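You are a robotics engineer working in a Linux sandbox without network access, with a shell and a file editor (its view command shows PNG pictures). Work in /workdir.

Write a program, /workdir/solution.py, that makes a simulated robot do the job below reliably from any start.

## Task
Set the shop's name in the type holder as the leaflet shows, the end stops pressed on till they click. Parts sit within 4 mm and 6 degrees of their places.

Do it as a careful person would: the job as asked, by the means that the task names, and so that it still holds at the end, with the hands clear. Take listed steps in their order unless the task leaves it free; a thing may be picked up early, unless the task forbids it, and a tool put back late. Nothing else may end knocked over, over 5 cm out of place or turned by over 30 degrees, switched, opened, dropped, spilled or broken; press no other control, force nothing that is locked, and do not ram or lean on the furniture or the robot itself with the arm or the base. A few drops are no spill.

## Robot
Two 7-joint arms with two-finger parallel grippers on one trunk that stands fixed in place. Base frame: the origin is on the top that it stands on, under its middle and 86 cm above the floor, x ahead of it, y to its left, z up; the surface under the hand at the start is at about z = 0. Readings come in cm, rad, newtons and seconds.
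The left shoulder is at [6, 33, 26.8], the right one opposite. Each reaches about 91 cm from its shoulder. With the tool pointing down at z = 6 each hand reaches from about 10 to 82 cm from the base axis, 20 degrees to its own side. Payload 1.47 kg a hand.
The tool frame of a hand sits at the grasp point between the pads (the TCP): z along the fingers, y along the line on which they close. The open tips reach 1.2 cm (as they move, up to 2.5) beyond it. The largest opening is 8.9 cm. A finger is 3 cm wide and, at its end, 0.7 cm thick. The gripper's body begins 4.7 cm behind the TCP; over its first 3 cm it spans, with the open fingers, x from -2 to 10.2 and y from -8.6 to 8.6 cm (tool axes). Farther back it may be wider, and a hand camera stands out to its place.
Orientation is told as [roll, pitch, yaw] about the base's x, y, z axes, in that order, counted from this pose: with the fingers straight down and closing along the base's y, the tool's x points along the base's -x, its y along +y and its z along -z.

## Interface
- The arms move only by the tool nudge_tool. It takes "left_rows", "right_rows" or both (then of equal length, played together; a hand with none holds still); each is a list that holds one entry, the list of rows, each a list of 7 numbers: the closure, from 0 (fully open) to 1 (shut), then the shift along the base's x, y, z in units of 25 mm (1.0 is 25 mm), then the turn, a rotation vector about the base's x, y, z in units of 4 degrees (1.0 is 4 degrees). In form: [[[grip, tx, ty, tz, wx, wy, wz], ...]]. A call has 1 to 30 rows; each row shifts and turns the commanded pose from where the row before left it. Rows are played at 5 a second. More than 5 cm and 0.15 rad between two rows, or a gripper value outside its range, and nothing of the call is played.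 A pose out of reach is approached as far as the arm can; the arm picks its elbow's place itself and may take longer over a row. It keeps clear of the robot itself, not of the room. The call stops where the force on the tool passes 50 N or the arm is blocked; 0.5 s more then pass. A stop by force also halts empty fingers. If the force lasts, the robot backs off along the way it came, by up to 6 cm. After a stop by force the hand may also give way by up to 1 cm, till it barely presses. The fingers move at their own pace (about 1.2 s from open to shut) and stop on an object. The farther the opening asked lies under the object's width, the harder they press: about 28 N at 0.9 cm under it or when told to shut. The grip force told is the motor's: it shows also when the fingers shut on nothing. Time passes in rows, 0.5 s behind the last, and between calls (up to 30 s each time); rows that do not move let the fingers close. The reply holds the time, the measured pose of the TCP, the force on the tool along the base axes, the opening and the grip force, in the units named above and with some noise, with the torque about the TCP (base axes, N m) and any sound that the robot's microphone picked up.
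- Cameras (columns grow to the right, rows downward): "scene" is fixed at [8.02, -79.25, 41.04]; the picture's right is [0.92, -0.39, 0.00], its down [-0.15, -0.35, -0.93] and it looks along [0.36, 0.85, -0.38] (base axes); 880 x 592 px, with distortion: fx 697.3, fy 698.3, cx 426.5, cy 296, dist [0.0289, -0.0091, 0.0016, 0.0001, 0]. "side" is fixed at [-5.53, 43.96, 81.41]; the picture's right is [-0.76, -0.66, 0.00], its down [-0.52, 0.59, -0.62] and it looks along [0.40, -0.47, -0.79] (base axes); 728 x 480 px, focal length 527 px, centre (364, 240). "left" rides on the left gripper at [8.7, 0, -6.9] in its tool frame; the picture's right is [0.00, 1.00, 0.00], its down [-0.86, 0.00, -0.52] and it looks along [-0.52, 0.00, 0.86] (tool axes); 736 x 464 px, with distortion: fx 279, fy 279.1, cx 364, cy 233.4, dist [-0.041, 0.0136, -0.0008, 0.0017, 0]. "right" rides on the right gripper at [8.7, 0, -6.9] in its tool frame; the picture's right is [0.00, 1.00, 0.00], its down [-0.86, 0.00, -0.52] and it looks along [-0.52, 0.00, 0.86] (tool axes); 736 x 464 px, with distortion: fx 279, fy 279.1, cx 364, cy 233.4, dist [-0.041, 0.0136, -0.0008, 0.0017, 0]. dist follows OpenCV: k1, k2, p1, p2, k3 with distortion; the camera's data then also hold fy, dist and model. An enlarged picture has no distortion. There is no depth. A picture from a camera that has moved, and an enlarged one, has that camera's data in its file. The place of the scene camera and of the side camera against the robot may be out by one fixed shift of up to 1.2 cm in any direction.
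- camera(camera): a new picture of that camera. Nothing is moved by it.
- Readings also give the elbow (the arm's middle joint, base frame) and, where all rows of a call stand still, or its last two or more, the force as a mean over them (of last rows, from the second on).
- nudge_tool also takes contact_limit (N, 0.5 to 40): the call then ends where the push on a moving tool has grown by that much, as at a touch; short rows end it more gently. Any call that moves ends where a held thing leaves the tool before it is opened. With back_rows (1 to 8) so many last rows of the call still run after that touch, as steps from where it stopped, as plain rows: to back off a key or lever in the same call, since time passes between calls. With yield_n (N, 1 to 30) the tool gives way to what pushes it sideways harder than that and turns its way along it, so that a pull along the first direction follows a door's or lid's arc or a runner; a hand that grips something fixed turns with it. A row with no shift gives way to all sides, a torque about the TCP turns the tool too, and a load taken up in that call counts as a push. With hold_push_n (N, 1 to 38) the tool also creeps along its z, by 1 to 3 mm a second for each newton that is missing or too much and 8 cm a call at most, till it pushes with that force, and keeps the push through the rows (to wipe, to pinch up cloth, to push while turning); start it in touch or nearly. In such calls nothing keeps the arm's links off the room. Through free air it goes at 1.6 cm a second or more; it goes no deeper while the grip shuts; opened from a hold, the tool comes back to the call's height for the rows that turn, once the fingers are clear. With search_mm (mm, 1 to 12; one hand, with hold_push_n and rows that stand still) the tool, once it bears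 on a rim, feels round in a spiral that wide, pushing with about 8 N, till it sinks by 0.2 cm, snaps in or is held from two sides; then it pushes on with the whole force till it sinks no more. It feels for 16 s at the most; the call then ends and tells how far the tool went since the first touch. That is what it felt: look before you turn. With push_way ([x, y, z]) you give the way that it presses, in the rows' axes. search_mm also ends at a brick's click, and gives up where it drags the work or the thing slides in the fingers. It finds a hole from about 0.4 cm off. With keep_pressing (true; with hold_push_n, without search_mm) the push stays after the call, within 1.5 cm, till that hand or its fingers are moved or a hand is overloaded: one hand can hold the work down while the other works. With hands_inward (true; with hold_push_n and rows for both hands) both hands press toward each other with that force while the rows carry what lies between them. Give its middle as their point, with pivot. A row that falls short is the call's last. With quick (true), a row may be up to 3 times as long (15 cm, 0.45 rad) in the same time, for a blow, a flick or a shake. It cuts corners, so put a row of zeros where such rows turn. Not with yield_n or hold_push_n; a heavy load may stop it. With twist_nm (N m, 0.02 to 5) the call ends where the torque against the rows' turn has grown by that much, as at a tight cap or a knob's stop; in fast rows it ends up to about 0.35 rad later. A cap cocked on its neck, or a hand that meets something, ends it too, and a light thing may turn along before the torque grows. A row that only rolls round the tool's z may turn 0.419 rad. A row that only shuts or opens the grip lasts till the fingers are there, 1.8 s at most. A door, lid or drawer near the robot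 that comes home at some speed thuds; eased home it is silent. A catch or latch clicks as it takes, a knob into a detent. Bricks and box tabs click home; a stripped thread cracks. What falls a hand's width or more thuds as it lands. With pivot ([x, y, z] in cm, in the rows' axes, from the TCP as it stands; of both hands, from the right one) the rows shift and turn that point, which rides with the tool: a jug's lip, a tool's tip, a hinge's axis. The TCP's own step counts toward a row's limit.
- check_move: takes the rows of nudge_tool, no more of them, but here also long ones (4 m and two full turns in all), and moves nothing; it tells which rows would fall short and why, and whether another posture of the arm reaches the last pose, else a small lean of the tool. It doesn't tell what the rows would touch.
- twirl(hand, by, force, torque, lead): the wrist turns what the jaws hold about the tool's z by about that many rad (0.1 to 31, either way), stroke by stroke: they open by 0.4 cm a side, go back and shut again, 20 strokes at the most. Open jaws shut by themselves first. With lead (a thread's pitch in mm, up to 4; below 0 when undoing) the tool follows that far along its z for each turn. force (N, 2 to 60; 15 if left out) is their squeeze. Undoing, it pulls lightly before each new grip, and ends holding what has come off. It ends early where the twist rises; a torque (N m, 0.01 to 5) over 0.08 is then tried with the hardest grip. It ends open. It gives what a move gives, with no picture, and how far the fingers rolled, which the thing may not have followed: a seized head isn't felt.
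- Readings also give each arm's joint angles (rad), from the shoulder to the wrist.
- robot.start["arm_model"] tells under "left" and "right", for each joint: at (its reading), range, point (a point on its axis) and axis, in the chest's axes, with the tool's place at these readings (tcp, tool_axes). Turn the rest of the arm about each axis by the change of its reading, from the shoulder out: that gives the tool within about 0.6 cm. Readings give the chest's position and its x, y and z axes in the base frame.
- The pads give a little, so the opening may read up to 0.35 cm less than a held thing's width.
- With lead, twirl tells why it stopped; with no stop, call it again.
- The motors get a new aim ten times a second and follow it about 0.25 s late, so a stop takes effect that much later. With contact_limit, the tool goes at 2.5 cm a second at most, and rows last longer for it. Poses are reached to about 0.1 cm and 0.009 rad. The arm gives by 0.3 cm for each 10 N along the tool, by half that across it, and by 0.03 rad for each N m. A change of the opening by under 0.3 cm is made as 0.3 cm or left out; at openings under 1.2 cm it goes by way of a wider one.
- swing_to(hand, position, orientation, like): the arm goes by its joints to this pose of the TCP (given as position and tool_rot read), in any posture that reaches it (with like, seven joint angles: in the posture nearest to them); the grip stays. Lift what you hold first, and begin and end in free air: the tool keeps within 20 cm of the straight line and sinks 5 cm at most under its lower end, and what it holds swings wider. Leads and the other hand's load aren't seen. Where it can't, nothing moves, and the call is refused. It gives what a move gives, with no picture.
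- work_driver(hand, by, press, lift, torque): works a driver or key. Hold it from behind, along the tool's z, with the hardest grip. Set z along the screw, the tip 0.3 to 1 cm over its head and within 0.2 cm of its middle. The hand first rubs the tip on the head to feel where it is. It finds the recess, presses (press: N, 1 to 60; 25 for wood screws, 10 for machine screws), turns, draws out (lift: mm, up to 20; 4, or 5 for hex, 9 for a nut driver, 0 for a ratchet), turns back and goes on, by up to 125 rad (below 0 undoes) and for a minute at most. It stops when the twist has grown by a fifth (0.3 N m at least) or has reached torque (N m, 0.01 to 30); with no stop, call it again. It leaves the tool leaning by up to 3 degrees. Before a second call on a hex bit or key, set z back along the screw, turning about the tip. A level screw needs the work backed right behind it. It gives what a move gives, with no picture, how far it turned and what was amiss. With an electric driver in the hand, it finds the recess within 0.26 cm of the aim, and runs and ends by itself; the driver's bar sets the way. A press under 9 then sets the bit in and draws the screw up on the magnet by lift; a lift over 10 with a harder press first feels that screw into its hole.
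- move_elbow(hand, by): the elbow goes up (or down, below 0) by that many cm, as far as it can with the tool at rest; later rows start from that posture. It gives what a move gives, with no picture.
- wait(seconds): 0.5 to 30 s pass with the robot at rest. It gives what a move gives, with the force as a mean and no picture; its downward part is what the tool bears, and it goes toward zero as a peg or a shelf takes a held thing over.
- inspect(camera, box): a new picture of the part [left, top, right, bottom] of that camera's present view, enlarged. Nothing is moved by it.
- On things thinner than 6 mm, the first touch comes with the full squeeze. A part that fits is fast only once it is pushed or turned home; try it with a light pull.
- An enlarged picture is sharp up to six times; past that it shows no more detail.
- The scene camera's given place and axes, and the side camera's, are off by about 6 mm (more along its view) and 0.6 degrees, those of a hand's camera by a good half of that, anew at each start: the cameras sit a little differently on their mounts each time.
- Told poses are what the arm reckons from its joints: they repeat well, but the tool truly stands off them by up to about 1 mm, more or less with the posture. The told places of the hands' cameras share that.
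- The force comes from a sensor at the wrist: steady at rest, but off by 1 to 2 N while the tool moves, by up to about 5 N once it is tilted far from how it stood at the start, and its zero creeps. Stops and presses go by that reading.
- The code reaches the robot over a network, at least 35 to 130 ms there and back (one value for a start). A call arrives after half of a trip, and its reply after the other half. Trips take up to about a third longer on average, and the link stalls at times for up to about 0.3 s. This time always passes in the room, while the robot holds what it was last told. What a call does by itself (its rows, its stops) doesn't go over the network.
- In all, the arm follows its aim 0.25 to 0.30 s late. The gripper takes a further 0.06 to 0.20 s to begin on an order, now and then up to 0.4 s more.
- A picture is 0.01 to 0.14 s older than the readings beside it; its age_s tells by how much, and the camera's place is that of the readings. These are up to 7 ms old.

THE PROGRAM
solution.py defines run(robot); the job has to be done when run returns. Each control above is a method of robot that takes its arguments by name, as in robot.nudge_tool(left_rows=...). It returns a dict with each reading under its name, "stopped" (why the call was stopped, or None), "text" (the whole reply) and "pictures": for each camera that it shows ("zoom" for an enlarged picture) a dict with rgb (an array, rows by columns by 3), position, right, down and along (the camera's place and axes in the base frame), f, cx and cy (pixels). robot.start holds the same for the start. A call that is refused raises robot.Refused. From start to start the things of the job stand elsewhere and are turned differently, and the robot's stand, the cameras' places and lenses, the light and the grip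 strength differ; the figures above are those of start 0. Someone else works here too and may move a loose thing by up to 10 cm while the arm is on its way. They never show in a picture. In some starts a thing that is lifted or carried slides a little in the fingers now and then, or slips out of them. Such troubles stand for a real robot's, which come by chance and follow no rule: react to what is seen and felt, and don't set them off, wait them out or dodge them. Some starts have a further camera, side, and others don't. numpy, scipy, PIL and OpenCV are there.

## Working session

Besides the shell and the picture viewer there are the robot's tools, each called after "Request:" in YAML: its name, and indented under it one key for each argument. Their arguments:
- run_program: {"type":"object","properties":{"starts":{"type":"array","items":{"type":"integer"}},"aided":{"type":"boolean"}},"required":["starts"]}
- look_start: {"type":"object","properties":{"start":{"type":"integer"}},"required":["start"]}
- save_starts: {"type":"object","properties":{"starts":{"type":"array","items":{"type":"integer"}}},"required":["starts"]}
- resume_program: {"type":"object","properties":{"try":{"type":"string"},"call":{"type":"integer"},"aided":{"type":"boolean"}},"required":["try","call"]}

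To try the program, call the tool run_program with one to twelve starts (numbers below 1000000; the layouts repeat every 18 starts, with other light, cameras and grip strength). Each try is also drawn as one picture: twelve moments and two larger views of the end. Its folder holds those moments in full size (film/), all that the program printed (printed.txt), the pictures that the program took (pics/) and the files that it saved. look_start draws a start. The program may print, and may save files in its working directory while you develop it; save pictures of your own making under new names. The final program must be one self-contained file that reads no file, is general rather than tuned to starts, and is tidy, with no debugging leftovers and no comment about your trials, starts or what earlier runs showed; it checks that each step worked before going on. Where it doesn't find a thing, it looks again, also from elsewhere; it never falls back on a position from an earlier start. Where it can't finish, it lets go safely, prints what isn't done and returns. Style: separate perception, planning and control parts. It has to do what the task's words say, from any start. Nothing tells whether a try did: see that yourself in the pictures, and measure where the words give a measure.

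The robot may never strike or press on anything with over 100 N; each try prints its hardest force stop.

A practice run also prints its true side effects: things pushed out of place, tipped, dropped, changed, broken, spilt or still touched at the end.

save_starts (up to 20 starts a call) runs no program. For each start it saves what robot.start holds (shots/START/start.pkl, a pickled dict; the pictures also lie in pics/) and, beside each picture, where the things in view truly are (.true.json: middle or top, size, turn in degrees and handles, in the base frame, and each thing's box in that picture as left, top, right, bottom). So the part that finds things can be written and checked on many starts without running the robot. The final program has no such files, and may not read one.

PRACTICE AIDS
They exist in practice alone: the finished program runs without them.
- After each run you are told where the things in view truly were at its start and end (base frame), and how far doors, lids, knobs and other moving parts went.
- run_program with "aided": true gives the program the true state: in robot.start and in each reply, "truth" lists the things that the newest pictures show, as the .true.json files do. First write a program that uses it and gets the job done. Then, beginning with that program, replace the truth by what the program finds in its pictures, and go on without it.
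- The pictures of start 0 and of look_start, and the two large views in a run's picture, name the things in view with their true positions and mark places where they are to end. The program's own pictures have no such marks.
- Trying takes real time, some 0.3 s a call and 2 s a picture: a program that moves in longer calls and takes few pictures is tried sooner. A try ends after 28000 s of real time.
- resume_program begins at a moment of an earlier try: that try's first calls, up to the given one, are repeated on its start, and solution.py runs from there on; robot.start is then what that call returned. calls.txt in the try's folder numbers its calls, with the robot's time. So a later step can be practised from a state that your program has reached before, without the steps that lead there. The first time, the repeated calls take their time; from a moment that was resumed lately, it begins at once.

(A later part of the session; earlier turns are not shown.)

```bash
cd /workdir && cat src/a_geometry.py src/b_facts.py src/c_view.py
```

```text
import functools
import itertools
import math

import cv2
import numpy as np
from scipy.optimize import least_squares
from scipy.spatial.transform import Rotation

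# --------------------------------------------------------------------------
# Geometry (cm, rad)
# --------------------------------------------------------------------------

EX, EY, EZ = np.eye(3)
HANDS = ("left", "right")
TOOL_DOWN = np.diag([-1.0, 1.0, -1.0])
CORNERS = np.array(list(itertools.product((-1.0, 1.0), repeat=3)))


def unit(v):
    return np.asarray(v, float) / np.linalg.norm(v)


def unit_rows(vectors):
    return vectors / np.linalg.norm(vectors, axis=-1, keepdims=True)


def turn(vector):
    """Rotation matrix of a rotation vector."""
    return cv2.Rodrigues(np.asarray(vector, float))[0]


def turn_vector(matrix):
    return Rotation.from_matrix(matrix).as_rotvec()


def yaw(angle):
    return turn(EZ * angle)


class Pose:
    """A rigid transform: axes (columns of rot) and origin."""

    def __init__(self, rot=None, pos=(0.0, 0.0, 0.0)):
        self.rot = np.eye(3) if rot is None else np.asarray(rot, float)
        self.pos = np.asarray(pos, float)

    def __matmul__(self, other):
        return Pose(self.rot @ other.rot, self.rot @ other.pos + self.pos)

    def inv(self):
        return Pose(self.rot.T, -self.rot.T @ self.pos)

    def out(self, points):
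        """Local points in the parent frame."""
        return np.asarray(points, float) @ self.rot.T + self.pos

    def into(self, points):
        """Parent points in the local frame."""
        return (np.asarray(points, float) - self.pos) @ self.rot

    def shifted(self, step):
        return Pose(self.rot, self.pos + step)

    def nudged(self, step):
        """Shifted by step[:3] and turned about its origin by step[3:6], in parent axes."""
        return Pose(turn(step[3:6]) @ self.rot, self.pos + step[:3])

    def step_to(self, other):
        return np.r_[other.pos - self.pos, turn_vector(other.rot @ self.rot.T)]


def flat_pose(x, y, angle, z=0.0):
    return Pose(yaw(angle), (x, y, z))


def heading(pose):
    return math.atan2(pose.rot[1, 0], pose.rot[0, 0])


class Boxes:
    """Oriented boxes, given as (pose, half sizes)."""

    def __init__(self, items):
        self.rot = np.array([pose.rot for pose, _ in items])
        self.pos = np.array([pose.pos for pose, _ in items])
        self.half = np.array([half for _, half in items], float)

    def distances(self, points):
        """Signed distance of each point from each box."""
        local = np.einsum("...mi,mij->...mj", points[..., None, :] - self.pos, self.rot, optimize=True)
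        return box_distance(local, self.half)

    def gaps(self, rots, places, centres, halves, enough=3.0):
        """For each frame (rots, places), the least gap between these boxes and boxes fixed in that frame."""
        placed = np.einsum("nij,kj->nki", rots, centres) + places[:, None]
        near = self.distances(placed) - np.linalg.norm(halves, axis=1)[:, None] < enough
        frame, own, other = np.nonzero(near)
        relative = np.swapaxes(rots[frame], 1, 2) @ self.rot[other]
        offset = np.einsum("pi,pij->pj", self.pos[other] - placed[frame, own], rots[frame])
        theirs, mine = np.swapaxes(relative, 1, 2), np.broadcast_to(np.eye(3), relative.shape)
        crossed = np.cross(mine[:, :, None], theirs[:, None]).reshape(-1, 9, 3) + 1e-6
        axes = np.concatenate([mine, theirs, crossed / np.linalg.norm(crossed, axis=2, keepdims=True)], 1)
        apart = (np.abs(axes @ offset[..., None]) - np.abs(axes) @ halves[own, :, None]
                 - np.abs(axes @ relative) @ self.half[other, :, None])
        gaps = np.full(len(rots), enough)
        np.minimum.at(gaps, frame, apart.max(axis=(1, 2), initial=-np.inf))
        return gaps

    def hide(self, eye, points):
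        """Whether a box stands between the eye and each point."""
        start = np.einsum("mi,mij->mj", eye - self.pos, self.rot)
        way = np.einsum("...i,mij->...mj", points - eye, self.rot, optimize=True) + 1e-9
        a, b = (-self.half - start) / way, (self.half - start) / way
        enter, leave = np.minimum(a, b).max(-1), np.maximum(a, b).min(-1)
        return np.any((enter < leave) & (enter < 1) & (leave > 0), axis=-1)


def box_distance(local, half):
    outside = np.abs(local) - half
    return np.linalg.norm(np.maximum(outside, 0), axis=-1) + np.minimum(outside.max(-1), 0)


def ball_gaps(centres, radii, balls):
    """For each set of centres, the least gap to the fixed balls."""
    square = (centres ** 2).sum(-1)[..., None] + (balls[:, :3] ** 2).sum(-1) - 2 * centres @ balls[:, :3].T
    return (np.sqrt(np.maximum(square, 0)) - radii[:, None] - balls[:, 3]).min(axis=(1, 2))


def balls_hide(balls, eye, points):
    """Whether a ball stands between the eye and each point."""
    way, offset = points - eye, balls[:, :3] - eye
    length = np.linalg.norm(way, axis=-1, keepdims=True)
    along = way @ offset.T / length
    return np.any((along > 0) & (along < length) & ((offset ** 2).sum(1) - along ** 2 < balls[:, 3] ** 2), axis=-1)


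def spheres(capsules):
    """Spheres (x, y, z, radius) that fill capsules (from, to, radius)."""
    out = []
    for a, b, radius in capsules:
        count = int(np.ceil(np.linalg.norm(np.subtract(b, a)) / (0.8 * radius))) + 1
        out += [(*p, radius) for p in np.linspace(a, b, count)]
    return np.array(out)


# --------------------------------------------------------------------------
# What is known beforehand: the robot's shape, the parts and the leaflet's steps
# --------------------------------------------------------------------------

CAMERA_MOUNT = Pose([[0.0, -0.8563, -0.5164], [1.0, 0.0, 0.0], [0.0, -0.5164, 0.8563]], (8.675, 0.0, -6.89))
FULL_OPENING = 8.89
FINGER_HALF_WIDTH = 1.56

# Capsules (from, to, radius) of the foot and the links, from the shoulder, with the arm straight up.
LINK_CAPSULES = (
    [((0, 0, -24), (0, 0, -12), 4.9)],
    [((0, 0, -10), (0, 0, 0), 5.0)],
    [((0, 0, 0), (0, 7, 0), 5.0), ((0, 7, 0), (0, 7, 9), 4.6), ((0, 7, 9), (0, 0, 13), 4.6),
     ((0, 0, 13), (0, 0, 19), 4.6)],
    [((0, 0, 21), (5.25, 0, 29.3), 4.6)],
    [((5.25, 0, 29.3), (5.25, 6, 29.3), 4.4), ((5.25, 6, 29.3), (-2.5, 0, 42), 4.2),
     ((-2.5, 0, 42), (-2.5, 0, 46), 4.0)],
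    [((-2.5, 0, 48), (-2.5, 0, 52), 4.0), ((-2.5, 0, 52), (-2.5, -6, 57), 3.0),
     ((-2.5, -6, 57), (-2.5, -4, 63.55), 3.5)],
    [((-2.5, -2, 63.55), (-2.5, 1, 63.55), 3.9), ((-10.1, 0, 63), (-10.1, 0, 70), 4.3)],
)
# The gripper's round parts and its camera, in tool axes.
HAND_CAPSULES = [((0, 0, -15), (0, 0, -10), 4.0), ((4, 0, -12), (8.7, 0, -7.5), 1.2),
                 ((8.8, -0.6, -7.4), (8.8, 0.6, -7.4), 1.8)]
MAST_CAPSULES = [((0, 0, 0), (0, 0, 6), 4.7), ((-4, 0, 8), (5, 0, 8), 3.0), ((0, 0, 8), (-13, 0, 70), 3.0)]
FLANGE_RADIUS = 6.4

HOLDER_HALF = np.array([11.68, 3.03])
HOLDER_FLOOR = 2.2
RAIL_TOP = 3.0
RAIL_Y = (1.09, 1.72)
PIN_X = 8.45
PIN_TOP = 3.2
TRAY_HALF = np.array([11.3, 6.1])
TRAY_FLOOR = 1.0
TRAY_TOP = 1.3
LEAFLET_HALF_WIDTH = 21.0
LEAFLET_LEAN = 0.55

# A piece's own axes: x along the line, y up the letter, z out of its face (a stop: away from its hole).
STOP, DIAMOND = "end stop", "diamond"
BODY_DEPTH = 2.12
RELIEF = 0.2
WIDTHS = {STOP: 2.0, DIAMOND: 1.25, "L": 1.4, "E": 1.58, "T": 1.62, "R": 1.7, "N": 1.78, "V": 1.85, "O": 1.95, "A": 2.05}
STOP_SEAM = 0.26
STROKE_WIDTH = 0.27
STROKES = {
    DIAMOND: [[(0, 0.47), (0.38, 0), (0, -0.47), (-0.38, 0), (0, 0.47), (0, -0.47)], [(0.1, 0.2), (0.1, -0.2)],
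              [(-0.1, 0.2), (-0.1, -0.2)]],
    "L": [[(0.47, 0.76), (0.47, -0.75), (-0.48, -0.75)]],
    "E": [[(-0.53, 0.71), (0.52, 0.71), (0.52, -0.76), (-0.53, -0.76)], [(-0.38, 0), (0.52, 0)]],
    "T": [[(-0.58, 0.73), (0.58, 0.73)], [(0, 0.73), (0, -0.78)]],
    "R": [[(0.62, -0.78), (0.62, 0.72), (-0.1, 0.72), (-0.42, 0.6), (-0.56, 0.33), (-0.42, 0.05), (-0.1, -0.06),
           (0.62, -0.06)], [(0, -0.1), (-0.58, -0.76)]],
    "N": [[(-0.63, 0.76), (-0.63, -0.78), (0.63, 0.76), (0.63, -0.78)]],
    "V": [[(-0.68, 0.77), (0, -0.78), (0.68, 0.77)]],
    "O": [[(0.72 * math.cos(k * math.pi / 12), 0.74 * math.sin(k * math.pi / 12) - 0.02) for k in range(25)]],
    "A": [[(-0.77, -0.77), (0, 0.8), (0.77, -0.77)], [(-0.5, -0.29), (0.5, -0.29)]],
}
SAME_UPSIDE_DOWN = (STOP, DIAMOND, "O", "N")
# The leaflet's line in the order of its steps. It runs along the holder's -x, with the label on the -y side.
LINE = (DIAMOND, "O", "R", "R", "A", "V", "E", "L", DIAMOND)


def body_half(name):
    return np.array([WIDTHS[name], BODY_DEPTH, 2.0 if name == STOP else 2.1]) / 2


def finger_tip(opening):
    """How far the tips reach beyond the TCP; the fingers swing on 5.5 cm links."""
    return 5.5 * math.sqrt(1 - ((opening / 2 - 0.9) / 5.5) ** 2) - 3.004


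def hand_boxes(opening, inward=0.0):
    """Centres and half sizes of boxes round the fingers and the palm, in tool axes."""
    tip, half = finger_tip(opening), opening / 2
    low, high = [(-2.4, -5.3, -10.0), (-5.5, -2.2, -12.0)], [(2.4, 5.3, -4.7), (-2.5, 2.2, -8.0)]
    for near, far, thick in ((0.0, 0.8, 0.95), (0.8, 2.0, 1.5), (2.0, 4.0, 2.4), (4.0, tip + 9.0, 4.1)):
        for inner, outer in ((half - inward, half + thick), (-half - thick, inward - half)):
            low.append((-FINGER_HALF_WIDTH, inner, tip - far))
            high.append((FINGER_HALF_WIDTH, outer, tip - near))
    return np.add(low, high) / 2, np.subtract(high, low) / 2


# --------------------------------------------------------------------------
# Perception: pictures, edges and colours
# --------------------------------------------------------------------------

class View:
    """A picture with its camera, whose axes are right, down and along."""

    def __init__(self, picture, mount_error=None, wood=None, fingers=None, links=None):
        self.wood, self.fingers, self.links = wood, fingers, links
        self.rgb = np.ascontiguousarray(picture["rgb"])
        self.height, self.width = self.rgb.shape[:2]
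        self.focal = np.array([picture["f"], picture.get("fy", picture["f"])], float)
        self.centre = np.array([picture["cx"], picture["cy"]], float) - 0.5
        self.dist = np.array(picture.get("dist", np.zeros(5)), float)
        axes = np.column_stack([picture[k] for k in ("right", "down", "along")])
        self.pose = Pose(Rotation.from_matrix(axes).as_matrix(), picture["position"])
        if mount_error is not None:
            self.pose = self.pose @ mount_error
        self._log = None

    @property
    def log(self):
        """Lightly smoothed log colour: edges in it count alike in light and shade."""
        if self._log is None:
            self._log = np.log(cv2.GaussianBlur(self.rgb.astype(np.float32), (0, 0), 0.8) + 12.0)
        return self._log

    def pixels(self, local):
        """Pixels of points given in the camera's own frame."""
        xy = local[..., :2] / np.maximum(local[..., 2:], 1e-3)
        if self.dist.any():
            k1, k2, p1, p2, k3 = self.dist
            x, y = xy[..., 0], xy[..., 1]
            r2 = np.minimum(x * x + y * y, 4.0)
            gain = 1 + r2 * (k1 + r2 * (k2 + r2 * k3))
            xy = np.stack([x * gain + 2 * p1 * x * y + p2 * (r2 + 2 * x * x),
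                           y * gain + p1 * (r2 + 2 * y * y) + 2 * p2 * x * y], -1)
        return xy * self.focal + self.centre

    def project(self, points):
        return self.pixels(self.pose.into(points))

    def rays(self, pixels):
        xy = (np.asarray(pixels, float).reshape(-1, 2) - self.centre) / self.focal
        if self.dist.any():
            xy = cv2.undistortPoints(xy[:, None], np.eye(3), self.dist)[:, 0]
        rays = np.c_[xy, np.ones(len(xy))] @ self.pose.rot.T
        return rays / np.linalg.norm(rays, axis=1, keepdims=True)

    def on_level(self, pixels, height):
        """Where the rays through these pixels meet a level plane."""
        rays = self.rays(pixels)
        reach = (height - self.pose.pos[2]) / np.minimum(rays[:, 2], -1e-3)
        return self.pose.pos + rays * reach[:, None]

    def scale(self, point):
        """Pixels to a centimetre at this point."""
        return self.focal[0] / max(self.pose.into(point)[2], 1.0)

    def inside(self, pixels, margin=0):
        u, v = pixels[..., 0], pixels[..., 1]
        return (u >= margin) & (u <= self.width - 1 - margin) & (v >= margin) & (v <= self.height - 1 - margin)

    def shows(self, points, margin=2):
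        """Whether these points are in the picture and not behind a part of the robot."""
        local, eye = self.pose.into(points), self.pose.pos
        ahead = local[..., 2] > np.maximum(0.55 * np.linalg.norm(local[..., :2], axis=-1), 1.0)
        shown = ahead & self.inside(self.pixels(local), margin)
        shown[shown] = ~(self.fingers.hide(eye, points[shown]) | balls_hide(self.links, eye, points[shown]))
        return shown

    def sample(self, image, pixels):
        """Values of an image of this view at a two-dimensional array of pixels."""
        grid = np.ascontiguousarray(pixels, np.float32)
        return cv2.remap(image, grid, None, cv2.INTER_LINEAR, borderMode=cv2.BORDER_REPLICATE)


def edge_points(segments, spacing):
    """Points along segments [(a, b), ...], with their directions and segment numbers."""
    points, ways, owners = [], [], []
    for k, (a, b) in enumerate(np.asarray(segments, float)):
        count = max(2, int(np.linalg.norm(b - a) / spacing))
        points.append(a + (b - a) * ((np.arange(count) + 0.5) / count)[:, None])
        ways.append(np.tile(unit(b - a), (count, 1)))
        owners.append(np.full(count, k))
    return np.vstack(points), np.vstack(ways), np.concatenate(owners)


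def edge_slopes(view, pixels, normals, reach):
    """Colour slope across edges: one row for each pixel, at offsets -reach to reach."""
    offsets = np.arange(-reach - 1, reach + 2)
    across = pixels[:, None] + offsets[None, :, None] * normals[:, None]
    along = normals[:, None, ::-1] * (1.5, -1.5)
    profile = sum(view.sample(view.log, across + k * along) for k in (-1, 0, 1)) / 3
    return (profile[:, 2:] - profile[:, :-2]) / 2


def peak_offsets(strength, pull=0.0):
    """Offset and height of each row's best peak; pull favours the row's middle."""
    reach = strength.shape[1] // 2
    offsets = np.arange(-reach, reach + 1)
    left, mid, right = strength[:, :-2], strength[:, 1:-1], strength[:, 2:]
    peaks = np.where((mid >= left) & (mid >= right), mid, 0.0)
    best = np.argmax(peaks * np.exp(-pull * (offsets[1:-1] / reach) ** 2), axis=1)
    rows = np.arange(len(best))
    a, b, c = left[rows, best], mid[rows, best], right[rows, best]
    fine = np.clip(0.5 * (c - a) / np.maximum(2 * b - a - c, 1e-6), -0.5, 0.5)
    return offsets[1:-1][best] + fine, peaks[rows, best]


def image_normals(pixels, pixels_ahead):
    way = pixels_ahead - pixels
    way /= np.maximum(np.linalg.norm(way, axis=1, keepdims=True), 1e-9)
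    return way[:, ::-1] * (1.0, -1.0)


def gauss_newton(residual, x, prior, spread, soft, rounds=3):
    """Robust least squares; x is held near prior with the given spread."""
    x = np.array(x, float)
    stiffness = np.diag(1.0 / np.asarray(spread, float) ** 2)
    for _ in range(rounds):
        r = residual(x)
        jac = np.column_stack([(residual(x + step) - r) / 1e-4 for step in np.eye(len(x)) * 1e-4])
        weight = 1.0 / (1.0 + (r / soft) ** 2) / soft ** 2
        x -= np.linalg.solve(jac.T @ (jac * weight[:, None]) + stiffness,
                             jac.T @ (weight * r) + stiffness @ (x - prior))
    return x


def fit_edges(views, outline, x, spread, reaches, strength, floor, tolerance=2.0):
    """Moves the parameters x till a model's edges lie on those of the pictures.

    outline(x, k) gives the edge points for view k in its camera's frame, their directions and
    whether each is in sight. strength(slopes, k) rates a colour slope as an edge. Returns x and
    the share of points that ended within tolerance (pixels) of an edge.
    """
    prior, share = np.array(x, float), 0.0
    for reach in reaches:
        found, in_sight = [], 0
        for k, view in enumerate(views):
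            points, ways, seen = outline(x, k)
            pixels = view.pixels(points)
            normals = image_normals(pixels, view.pixels(points + 0.01 * ways))
            offsets, height = peak_offsets(strength(edge_slopes(view, pixels, normals, reach), k), 0.7)
            seen = seen & view.inside(pixels, 3) & (points[:, 2] > 1.0)
            good = seen & (height > floor)
            in_sight += seen.sum()
            found.append((good, normals[good], (pixels + offsets[:, None] * normals)[good]))

        def residual(trial):
            return np.concatenate([np.sum((views[k].pixels(outline(trial, k)[0][good]) - at) * normals, 1)
                                   for k, (good, normals, at) in enumerate(found)])

        if sum(len(f[1]) for f in found) < 8:
            return np.array(x, float), 0.0
        x = gauss_newton(residual, x, prior, spread, max(0.8, reach / 4))
        share = np.sum(np.abs(residual(x)) < tolerance) / in_sight
    return x, share


def fit_mount_error(views, openings):
    """How a hand's camera sits off its told place, from pictures of the empty fingers."""
    models = []
    for opening in openings:
        tip, half = finger_tip(opening), opening / 2
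        segments = np.array([((1.556, half + 0.685, tip - 0.5), (1.556, half + 0.685, tip - 1.4)),
                             ((1.456, half + 0.55, tip - 0.11), (1.456, half + 0.3, tip - 0.11)),
                             ((1.1, half, tip - 0.1), (-1.1, half, tip - 0.1)),
                             ((-1.5, half, tip - 0.6), (-1.5, half, tip - 2.8))])
        segments[0] = segments[0, ::-1]
        mirrored = segments[:, ::-1] * (1, -1, 1)
        models.append(edge_points(np.vstack([segments, mirrored]), 0.08)[:2])

    def outline(x, k):
        camera = CAMERA_MOUNT @ Pose().nudged(x)
        points, ways = models[k]
        return camera.into(points), ways @ camera.rot, np.ones(len(points), bool)

    x, share = fit_edges(views, outline, np.zeros(6), [0.3] * 3 + [0.007] * 3, (75, 50, 25, 12, 6, 4, 4),
                         lambda slopes, k: -slopes.mean(2), 0.06)
    return Pose().nudged(x), share
```

```bash
cd /workdir && cat src/d_colour.py src/e_holder.py
```

```text
def log_colours(view, blur):
    log = np.log(cv2.GaussianBlur(view.rgb.astype(np.float32), (0, 0), blur) + 3.0)
    return log[..., 0] - log[..., 1], log[..., 1] - log[..., 2], log[..., 1]


def wood_tint(view):
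    """The bench top's colour in this camera, as log red over green and log green over blue."""
    red, yellow, light = (channel[:view.height // 2] for channel in log_colours(view, 1.0))
    wooden = (red > 0.06) & (yellow > 0.12) & (red + light < 5.52)
    wooden &= light >= np.median(light[wooden])
    return np.array([np.median(red[wooden]), np.median(yellow[wooden])])


class Colours:
    """A view's materials, told by how much redder, yellower and lighter than the bench top they are."""

    def __init__(self, view, blur):
        red, yellow, light = log_colours(view, blur)
        red, yellow = red - view.wood[0], yellow - view.wood[1]
        wooden = (np.abs(red + 0.03) < 0.15) & (np.abs(yellow) < 0.14)
        light = light - np.percentile(light[wooden] if wooden.mean() > 0.01 else light, 75)
        self.light, self.yellow = light, yellow
        self.pale = (red + yellow < -0.27 * view.wood.sum()) & (red < -0.02)
        self.wood = wooden & (light > -1.0) & ~self.pale
        self.felt = (red < -0.22) & (yellow > -0.25) & (yellow < 0.05) & (light > -1.9) & (light < -0.25)
        self.brass = (yellow > 0.16) & (yellow > 0.3 + 1.1 * red)
        bluish = (yellow < -0.21 + 0.3 * red) & (red > -0.22) & (light < -0.7)
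        self.black = ((light < -1.62) | bluish) & ~self.felt & ~self.brass
        self.grey = (red > -0.27) & (red < -0.06) & (yellow < -0.14 * view.wood[1] / 0.32) & ~self.felt & (light > -1.3)


# --------------------------------------------------------------------------
# Perception: the bench's layout
# --------------------------------------------------------------------------

class Plan:
    """Views laid over one another on a level plane, seen from above; rows run along x, columns along y."""

    CELL = 0.2

    def __init__(self, views, x_range, y_range, blockers=None):
        self.views, self.origin = views, np.array([x_range[0], y_range[0]], float)
        self.xy = np.stack(np.meshgrid(np.arange(*x_range, self.CELL), np.arange(*y_range, self.CELL), indexing="ij"), -1)
        self.colours = [Colours(view, 0.9) for view in views]
        coarse = np.dstack([self.xy[::5, ::5], np.full(self.xy[::5, ::5].shape[:2], 1.3)])
        self.weights = []
        for view in views:
            shown = view.shows(coarse, 6)
            if blockers is not None:
                shown &= ~blockers.hide(view.pose.pos, coarse)
            sight = view.pose.pos - coarse
            steep = sight[..., 2] / np.linalg.norm(sight, axis=2)
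            weight = cv2.erode(shown.astype(np.float32), np.ones((3, 3))) * np.clip(2.5 * steep - 1.2, 0, 1)
            self.weights.append(np.kron(weight, np.ones((5, 5)))[:self.xy.shape[0], :self.xy.shape[1]])
        self.seen = sum(self.weights)

    def share(self, material, height, doubt=0.05):
        """For each cell, the share of the views that show this material there."""
        points = np.dstack([self.xy, np.full(self.xy.shape[:2], height)])
        total = sum(weight * view.sample(getattr(colours, material).astype(np.float32), view.project(points))
                    for view, colours, weight in zip(self.views, self.colours, self.weights))
        return (total / (self.seen + doubt)).astype(np.float32)

    def disc(self, radius):
        size = 2 * int(round(radius / self.CELL)) + 1
        return cv2.getStructuringElement(cv2.MORPH_ELLIPSE, (size, size))

    def rectangles(self, mask, size):
        """Poses of the patches that are rectangles of about this size, the best fit first."""
        found = []
        for contour in cv2.findContours(mask, cv2.RETR_EXTERNAL, cv2.CHAIN_APPROX_NONE)[0]:
            corners = cv2.boxPoints(cv2.minAreaRect(contour))[:, ::-1] * self.CELL + self.origin
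            sides = sorted((corners[1] - corners[0], corners[2] - corners[1]), key=np.linalg.norm, reverse=True)
            misfit = np.abs(np.linalg.norm(sides, axis=1) - size).max()
            if misfit < 2.5:
                found.append((misfit, flat_pose(*corners.mean(0), math.atan2(sides[0][1], sides[0][0]))))
        return [pose for _, pose in sorted(found, key=lambda item: item[0])]


def find_leaflet(views):
    """The middle of the leaflet's front edge: a long straight border with wood before it and paper behind."""
    plan = Plan(views, (28, 80), (-62, 62))
    paper, wood = plan.share("pale", 0.0), plan.share("wood", 0.0)
    middle = np.array(paper.shape[::-1]) / 2
    depth, length = int(2.0 / plan.CELL), int(2 * LEAFLET_HALF_WIDTH / plan.CELL)
    best = (0.25, None)
    for degrees in np.arange(-30.0, 30.5, 1.5):
        warp = cv2.getRotationMatrix2D(tuple(middle), degrees, 1.0)
        behind, before = (cv2.warpAffine(image, warp, paper.shape[::-1]) for image in (paper - wood, wood - paper))
        behind = np.minimum(*(cv2.blur(behind, (1, k * depth), anchor=(0, 0)) for k in (1, 5)))
        before = cv2.blur(before, (1, depth), anchor=(0, depth - 1))
        score = cv2.blur(np.minimum(behind, before), (length, 1), borderType=cv2.BORDER_CONSTANT)
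        _, value, _, at = cv2.minMaxLoc(score)
        if value > best[0]:
            column, row = cv2.invertAffineTransform(warp) @ (*at, 1.0)
            best = (value, flat_pose(*(plan.origin + np.array([row, column]) * plan.CELL), -math.radians(degrees)))
    return best[1]


def find_trays(plan):
    felt = (plan.share("felt", TRAY_FLOOR) > 0.45).astype(np.uint8)
    felt = cv2.morphologyEx(cv2.morphologyEx(felt, cv2.MORPH_OPEN, plan.disc(0.4)), cv2.MORPH_CLOSE, plan.disc(0.6))
    return plan.rectangles(felt, 2 * TRAY_HALF - 1.2)


def find_holder(plan):
    """The holder's rough pose; which way round it lies is left open."""
    steel = (plan.share("grey", HOLDER_FLOOR) > 0.5).astype(np.uint8)
    steel = cv2.morphologyEx(cv2.morphologyEx(steel, cv2.MORPH_CLOSE, plan.disc(0.6)), cv2.MORPH_OPEN, plan.disc(1.0))
    return next(iter(plan.rectangles(steel, 2 * HOLDER_HALF)), None)


def find_spots(plan, heights=(1.0, 1.6, 2.2)):
    """Places that may hold a piece, as (place, whether it is black, strength), the surest first."""
    disc = plan.disc(0.8).astype(np.float32)
    layers = [(height, material == "black", cv2.filter2D(plan.share(material, height, 0.3), -1, disc / disc.sum()))
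              for height in heights for material in ("brass", "black")]
    scores = np.array([layer / (0.42 if dark else 0.2) for _, dark, layer in layers])
    best, spots = scores.max(0), []
    while best.max() > 1.0 and len(spots) < 30:
        row, column = np.unravel_index(best.argmax(), best.shape)
        height, dark, _ = layers[scores[:, row, column].argmax()]
        near = np.linalg.norm(plan.xy - plan.xy[row, column], axis=2)
        weight = np.maximum(best - 0.5 * best[row, column], 0) * (near < 1.5)
        middle = np.tensordot(weight, plan.xy, 2) / weight.sum()
        spots.append((np.r_[middle, height], dark, best[row, column]))
        best[np.linalg.norm(plan.xy - middle, axis=2) < 2.3] = 0
    return spots


def rectangle(half, z):
    """The four sides of a level rectangle, counter-clockwise from above."""
    a, b = half
    corners = np.array([(-a, -b, z), (a, -b, z), (a, b, z), (-a, b, z)])
    return np.stack([corners, np.roll(corners, -1, 0)], 1)


def fit_holder(views, guess, slack, blockers=None):
    """The holder's pose from the outline of its steel top against the wood, and how well it fits."""
    points, ways, _ = edge_points(rectangle(HOLDER_HALF, HOLDER_FLOOR - 0.05), 0.12)
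    placed = guess.out(points)
    seen = [view.shows(placed) & (blockers is None or ~blockers.hide(view.pose.pos, placed)) for view in views]

    def outline(x, k):
        pose = views[k].pose.inv() @ flat_pose(*x)
        return pose.out(points), ways @ pose.rot.T, seen[k]

    scale = max(view.scale(guess.pos) for view in views)
    reaches = [int(max(4, slack * scale * k)) for k in (1.0, 0.6, 0.3, 0.1)] + [4]
    x, share = fit_edges(views, outline, [*guess.pos[:2], heading(guess), 0.0], [slack, slack, slack / 6, 0.03],
                         reaches, lambda slopes, k: slopes[..., 2] - slopes[..., 0], 0.02)
    return flat_pose(*x), share


def label_darkness(view, holder, side):
    """How much darker the middle of one long side is than its ends; None if the view doesn't show it."""
    x, z = np.meshgrid(np.linspace(-10.5, 10.5, 85), np.linspace(0.6, 1.7, 6))
    points = holder.out(np.dstack([x, np.full(x.shape, side * HOLDER_HALF[1]), z]))
    shown, middle, ends = view.shows(points), np.abs(x) < 5.0, np.abs(x) > 7.5
    if side * unit(holder.into(view.pose.pos))[1] < 0.3 or min(shown[middle].mean(), shown[ends].mean()) < 0.3:
        return None
    light = view.sample(view.log[..., 0], view.project(points))
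    return np.percentile(light[shown & ends], 30) - np.percentile(light[shown & middle], 30)
```

```bash
cd /workdir && cat src/f_pieces.py src/g_bench.py
```

```text
# --------------------------------------------------------------------------
# Perception: the pose and the name of a piece
# --------------------------------------------------------------------------

RIM_WAYS = np.array([(math.cos(a), math.sin(a)) for a in np.arange(32) * math.pi / 16])
BEVEL = 0.038
BOX_TURNS = np.round(Rotation.create_group("O").as_matrix())


def box_edge_model():
    """Points on the edges of the box of half size 1, their directions and the normals of their two faces."""
    points, ways, faces = [], [], []
    for axis, a, b in itertools.product(range(3), (-1, 1), (-1, 1)):
        way, first, second = np.roll(np.eye(3), -axis, axis=0)
        for along in np.linspace(-0.85, 0.85, 12):
            points.append(along * way + a * first + b * second)
            ways.append(way)
            faces.append((a * first, b * second))
    return np.array(points), np.array(ways), np.array(faces)


EDGE_POINTS, EDGE_WAYS, EDGE_FACES = box_edge_model()


class Sight:
    """A close view of one piece, with the outline of its patch of brass or black; hull is None without one."""

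    def __init__(self, view, place, dark, blockers):
        self.view, self.blockers = view, blockers
        self.scale = view.scale(place)
        self.colours = Colours(view, 1.8 if dark else 1.0)
        self.hull = self._patch(self.colours.black if dark else self.colours.brass, view.project(place), dark)
        if self.hull is not None:
            self.middle = (self.hull.min(0) + self.hull.max(0)) / 2
            self.reach = (self.hull @ RIM_WAYS.T).max(0)

    def _patch(self, mask, pixel, dark):
        size = int(self.scale * (0.3 if dark else 0.02)) | 1
        mask = cv2.morphologyEx(mask.astype(np.uint8), cv2.MORPH_OPEN, np.ones((size, size), np.uint8))
        _, labels = cv2.connectedComponents(cv2.dilate(mask, np.ones((5, 5), np.uint8)))
        points, labels = np.c_[columns, rows].astype(np.float32), labels[rows, columns]
        close = np.linalg.norm(points - pixel, axis=1) < 1.3 * self.scale
        if close.sum() < 0.25 * self.scale ** 2:
            return None
        main = labels == np.bincount(labels[close]).argmax()
        core = points[main & (np.linalg.norm(points - pixel, axis=1) < 2.2 * self.scale)]
        away = np.linalg.norm(points - (core.min(0) + core.max(0)) / 2, axis=1) / self.scale
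        strays = np.isin(labels, np.unique(labels[away > 2.1])) & ~main
        return cv2.convexHull(points[(away < 2.1) & ~strays & (main | (not dark))])[:, 0].astype(float)

    def shows(self, points):
        return self.view.shows(points) & ~self.blockers.hide(self.view.pose.pos, points)


def meeting_point(sights, prior):
    """Where the rays through the middles of the patches meet."""
    matrix, target = np.eye(3) * 0.01, prior * 0.01
    for sight in sights:
        ray = sight.view.rays(sight.middle)[0]
        across = np.eye(3) - np.outer(ray, ray)
        matrix, target = matrix + across, target + across @ sight.view.pose.pos
    return np.linalg.solve(matrix, target)


def boxes_from_outlines(sights, place, size_spread):
    """The few boxes (pose, half sizes) that best explain the outlines, tried from many orientations."""
    leans = [(0, 0, 0)] + [(0.45 * math.cos(a), 0.45 * math.sin(a), 0) for a in np.arange(6) * math.pi / 3]
    starts = [turn_vector(turn(lean) @ yaw(k * math.pi / 8)) for lean in leans for k in range(4)]
    x = np.array([(*place, *start, 1.0, 1.0, 1.0) for start in starts])
    prior, stiffness = x.copy(), np.diag(1 / np.array([0.3] * 3 + [3.0] * 3 + [size_spread] * 3) ** 2)

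    def misfits(trials):
        rots = Rotation.from_rotvec(trials[:, 3:6]).as_matrix()
        corners = np.einsum("nij,nkj->nki", rots, CORNERS * trials[:, None, 6:]) + trials[:, None, :3]
        return np.hstack([((s.view.project(corners) @ RIM_WAYS.T).max(1) - s.reach) / s.scale for s in sights])

    for soft in np.geomspace(0.2, 0.06, 22):
        trials = x[:, None] + np.vstack([np.zeros(9), np.eye(9) * 0.003])
        values = misfits(trials.reshape(-1, 9)).reshape(len(x), 10, -1)
        r, jac = values[:, 0], (values[:, 1:] - values[:, :1]) / 0.003
        weighted = jac / (soft ** 2 + r ** 2)[:, None]
        slope = weighted @ r[..., None] + stiffness @ (x - prior)[..., None]
        x = x - np.linalg.solve(weighted @ np.swapaxes(jac, 1, 2) + stiffness + 5 * np.eye(9), slope)[..., 0]
    boxes = []
    for best in x[np.argsort(np.log1p((misfits(x) / 0.06) ** 2).sum(1))]:
        pose = Pose(turn(best[3:6]), best[:3])
        if all(np.abs(other.rot.T @ pose.rot).max(1).min() < 0.99 for other, _ in boxes):
            boxes.append((pose, best[6:]))
    return boxes[:3]


@functools.cache
def glyph_image(name, step, extent):
    """A letter as seen from straight ahead; rows run up y."""
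    size = 2 * np.round(np.array(extent) / step).astype(int) + 1
    image = np.zeros(size[::-1] * 8, np.uint8)
    lines = [np.round((np.array(line) / step + size / 2) * 8 - 0.5).astype(np.int32) for line in STROKES[name]]
    cv2.polylines(image, lines, False, 255, int(round(8 * STROKE_WIDTH / step)))
    return cv2.resize(image, tuple(size), interpolation=cv2.INTER_AREA).astype(np.float32) / 255


@functools.cache
def glyph_edges(name):
    """Points (x, y) on a letter's outline and their directions."""
    image = (glyph_image(name, 0.01, (1.2, 1.2)) > 0.5).astype(np.uint8)
    rings = [ring[:, 0] / 100 - 1.2 for ring in cv2.findContours(image, cv2.RETR_LIST, cv2.CHAIN_APPROX_NONE)[0]]
    ways = [np.roll(ring, -5, 0) - np.roll(ring, 5, 0) for ring in rings]
    return np.vstack(rings)[::16], unit_rows(np.vstack(ways)[::16])


def piece_edges(sight, pose, half, name):
    """A piece's edge points as shares of its half sizes, their directions and which of them this sight shows."""
    points, ways, eye = EDGE_POINTS * half, EDGE_WAYS, pose.into(sight.view.pose.pos)
    seen = np.einsum("pfi,pi->pf", EDGE_FACES, unit_rows(eye - points)).max(1) > 0.05
    if name == STOP:
        points[points[:, 2] > STOP_SEAM, 1] *= 0.96
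    elif name is not None and eye[2] > half[2] + 1:
        outline, along = glyph_edges(name)
        for level in half[2] + np.array([0.0, 0.5, 1.0]) * RELIEF:
            through = (points + (eye - points) * ((level - points[:, 2:]) / (eye[2] - points[:, 2:])))[:, :2]
            seen &= np.linalg.norm(through[:, None] - outline, axis=2).min(1) > 0.11
        points = np.vstack([points, np.c_[outline, np.full(len(outline), half[2] + RELIEF + BEVEL)]])
        ways = np.vstack([ways, np.c_[along, np.zeros(len(along))]])
        seen = np.r_[seen, np.full(len(outline), facing(sight, pose, half) > 0.4)]
        points[len(EDGE_POINTS):, :2] *= half[:2] / (half[:2] - BEVEL)
    return points / half, ways, seen & sight.shows(pose.out(points))


def fit_box(sights, pose, half, name=None, slack=0.15, size_spread=0.1, shift_spread=0.05, freedom=np.ones(6)):
    """A box moved till its edges lie on those of the pictures, each of which may be out by a small shift.

    freedom scales how far it may shift along and turn about its own axes. Returns its pose, its half
    sizes and the share of its edges that was found.
    """
    models = [piece_edges(sight, pose, half, name) for sight in sights]
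    to_camera = [sight.view.pose.inv() @ pose for sight in sights]

    def outline(x, k):
        points, ways, seen = models[k]
        placed = to_camera[k] @ Pose(turn(x[3:6]), x[:3])
        return placed.out(points * (x[6:9] - BEVEL)) + (*x[9 + 2 * k:11 + 2 * k], 0.0), ways @ placed.rot.T, seen

    scale = np.mean([sight.scale for sight in sights])
    reaches = [max(4, int(slack * scale * k)) for k in (1.0, 0.7, 0.45, 0.3)] + [4]
    spread = [*(slack * np.asarray(freedom)), *[size_spread] * 3, *[shift_spread] * 2 * len(sights)]
    x, share = fit_edges([sight.view for sight in sights], outline, np.r_[np.zeros(6), half, np.zeros(2 * len(sights))],
                         spread, reaches, lambda slopes, k: np.linalg.norm(slopes, axis=2), 0.025, 0.04 * scale)
    return pose @ Pose(turn(x[3:6]), x[:3]), x[6:9], share


def facing(sight, pose, half):
    """The cosine of the angle under which a sight sees the +z face of a box."""
    return unit(pose.into(sight.view.pose.pos) - EZ * half[2])[2]


def face_patch(sight, pose, level, image, extent, step):
    """An image on the plane z = level of a pose, as seen from straight ahead; rows run up y."""
    x, y = np.meshgrid(*(np.arange(-round(e / step), round(e / step) + 1) * step for e in extent))
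    points = pose.out(np.dstack([x, y, np.full(x.shape, level)]))
    return sight.view.sample(image.astype(np.float32), sight.view.project(points))


def face_sights(sights, pose, half):
    """The sights that show the +z face of a box, each with a weight."""
    points = pose.out([(0.7 * x * half[0], 0.7 * y * half[1], half[2] + 0.05) for x in (-1, 0, 1) for y in (-1, 0, 1)])
    turned_to = [(sight, min(1.0, (facing(sight, pose, half) - 0.2) / 0.35)) for sight in sights]
    return [(sight, weight * np.clip(3 * sight.shows(points).mean() - 1.5, 0, 1))
            for sight, weight in turned_to if weight > 0]


def letter_scores(shown, pose, half):
    """How well each letter, the right way up, explains the +z face of a box."""
    scores = dict.fromkeys(STROKES, 0.0)
    trust = min(1.0, sum(weight for _, weight in shown)) / max(sum(weight for _, weight in shown), 1e-6)
    for sight, weight in shown:
        bare = face_patch(sight, pose, half[2], sight.colours.brass, 0.8 * half[:2], 0.1).mean()
        for name in STROKES:
            match = 0.0
            if bare < 0.85:
                extent = (round(WIDTHS[name] / 2 - 0.04, 2), 1.0)
                patch = face_patch(sight, pose, half[2] + RELIEF, sight.view.log[..., 1], np.add(extent, 0.16), 0.04)
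                match = cv2.matchTemplate(patch, glyph_image(name, 0.04, extent), cv2.TM_CCOEFF_NORMED).max()
            scores[name] += trust * weight * 20 * (match - 0.45)
    return scores


def stop_marks(shown, pose, half):
    """Evidence for a hole in the +z face of a box, and for a seam across that face on its +y side."""
    hole = seam = 0.0
    for sight, weight in shown:
        patch = face_patch(sight, pose, half[2], sight.view.log[..., 1], (0.8, 0.8), 0.02)
        radius = np.hypot(*np.meshgrid(*[np.linspace(-0.8, 0.8, 81)] * 2))
        around = np.percentile(patch[(radius > 0.5) & (radius < 0.7)], 30)
        hole += weight * np.clip((around - np.percentile(patch[radius < 0.28], 40)) / 0.06 - 2, -2, 5)
        ridge = np.abs(np.convolve(patch.mean(1), (-1, -1, 2, 2, -1, -1), "same"))[4:-4] / 4
        line = ridge[np.abs(np.linspace(-0.72, 0.72, 73) - STOP_SEAM) < 0.11].max()
        seam += weight * np.clip(line / (np.percentile(ridge, 70) + 0.002) / 1.5 - 2, -1, 3)
    return hole, seam


class Reading:
    """What a piece is and how it lies, from all its sights.

    share tells how well its box fits. sure is False while the face that settles its name or its way up
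    has not been seen; wanted is then the direction from which that face would show.
    """

    def __init__(self, sights, place, dark):
        boxes = boxes_from_outlines(sights, meeting_point(sights, place), 0.02 if dark else 0.1)
        fits = [fit_box(sights, *box, size_spread=0.015 if dark else 0.1) for box in boxes]
        pose, half, self.share = max(fits, key=lambda fit: fit[2])
        turned = [(pose @ Pose(rot), np.abs(rot.T) @ half) for rot in BOX_TURNS]
        shown = [face_sights(sights, *box) for box in turned]
        options = self._stop_options(turned, shown) if dark else self._letter_options(turned, shown)
        options = [(score - 0.8 * np.log1p(((turned[k][1] - body_half(name)) / 0.025) ** 2).sum(), name, k)
                   for score, name, k in options]
        score, self.name, best = max(options)
        pose = turned[best][0]
        rival = max(s for s, name, k in options if name != self.name or not self._same(pose, turned[k][0]))
        seen = sum(weight for _, weight in shown[best])
        self.margin = score - rival
        self.sure = self.margin > 2.0 and (dark or (seen > 0.4 and score > 0))
        self.wanted = pose.rot[:, 2] * (-1 if dark else 1)
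        self.pose, _, self.share = fit_box(sights, pose, body_half(self.name), self.name, 0.12, 0.001)

    def _same(self, pose, other):
        """Whether two orientations agree; a near-square outline is settled later, in the grip."""
        axes = np.diag(pose.rot.T @ other.rot)
        return axes[2] > 0.5 and (self.name in (STOP, "O") or axes[1] > 0.5
                                  or (axes[1] < -0.5 and self.name in SAME_UPSIDE_DOWN))

    @staticmethod
    def _letter_options(turned, shown):
        return [(score, name, k) for k, box in enumerate(turned) for name, score in letter_scores(shown[k], *box).items()]

    @staticmethod
    def _stop_options(turned, shown):
        holes, seams = np.array([stop_marks(sights, *box) for sights, box in zip(shown, turned)]).T
        ups, normals = (np.array([pose.rot[:, axis] for pose, _ in turned]) for axis in (1, 2))
        return [(holes[normals @ top < -0.5].mean() + seams[ups @ top > 0.5].sum(), STOP, k)
                for k, top in enumerate(normals)]


# --------------------------------------------------------------------------
# What has been found on the bench
# --------------------------------------------------------------------------

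class Piece:
    """A piece of type or an end stop. Until it has been measured, it has no name and a generous box."""

    def __init__(self, spot, dark):
        self.dark = dark
        self.name = None
        self.pose = Pose(pos=spot)
        self.half = np.array([1.4, 1.4, 1.4])
        self.sights = []
        self.place = None

    def box(self):
        if self.name in (None, STOP):
            return self.pose, self.half
        return self.pose @ Pose(pos=EZ * RELIEF / 2), self.half + EZ * RELIEF / 2


class Bench:
    def __init__(self, feet):
        self.feet = feet
        self.leaflet = None
        self.holder = None
        self.trays = []
        self.pieces = []
        self.surveyed = False

    def fixtures(self):
        """Boxes (pose, half sizes) of all that is not a piece."""
        boxes = [(Pose(pos=(30, 0, -50)), (150, 150, 50)), (Pose(pos=(90, 0, 0)), (26, 100, 24))]
        for foot in self.feet:
            boxes += [(flat_pose(*foot[:2], k * math.pi / 4), (FLANGE_RADIUS, 2.65, 1.2)) for k in range(4)]
        if self.leaflet is not None:
            face = self.leaflet @ Pose(turn(EY * LEAFLET_LEAN))
            boxes.append((face @ Pose(pos=(5.0, 0, 15.0)), (6.0, LEAFLET_HALF_WIDTH + 2.0, 17.0)))
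        boxes += [(flat_pose(*tray.pos[:2], heading(tray)), (*(TRAY_HALF + 0.1), TRAY_TOP)) for tray in self.trays]
        if self.holder is not None:
            boxes.append((self.holder, (*(HOLDER_HALF + 0.1), HOLDER_FLOOR)))
            for side in (-1, 1):
                boxes.append((self.holder @ Pose(pos=(0, side * np.mean(RAIL_Y), 0)),
                              (HOLDER_HALF[0], np.ptp(RAIL_Y) / 2, RAIL_TOP)))
                boxes.append((self.holder @ Pose(pos=(side * PIN_X, 0, 0)), (0.3, 0.3, PIN_TOP)))
        if not self.surveyed:
            boxes.append((Pose(pos=(30, 0, 0)), (30, 60, 4.5)))
        return boxes

    def boxes(self, without=None):
        return self.fixtures() + [piece.box() for piece in self.pieces if piece is not without]
```

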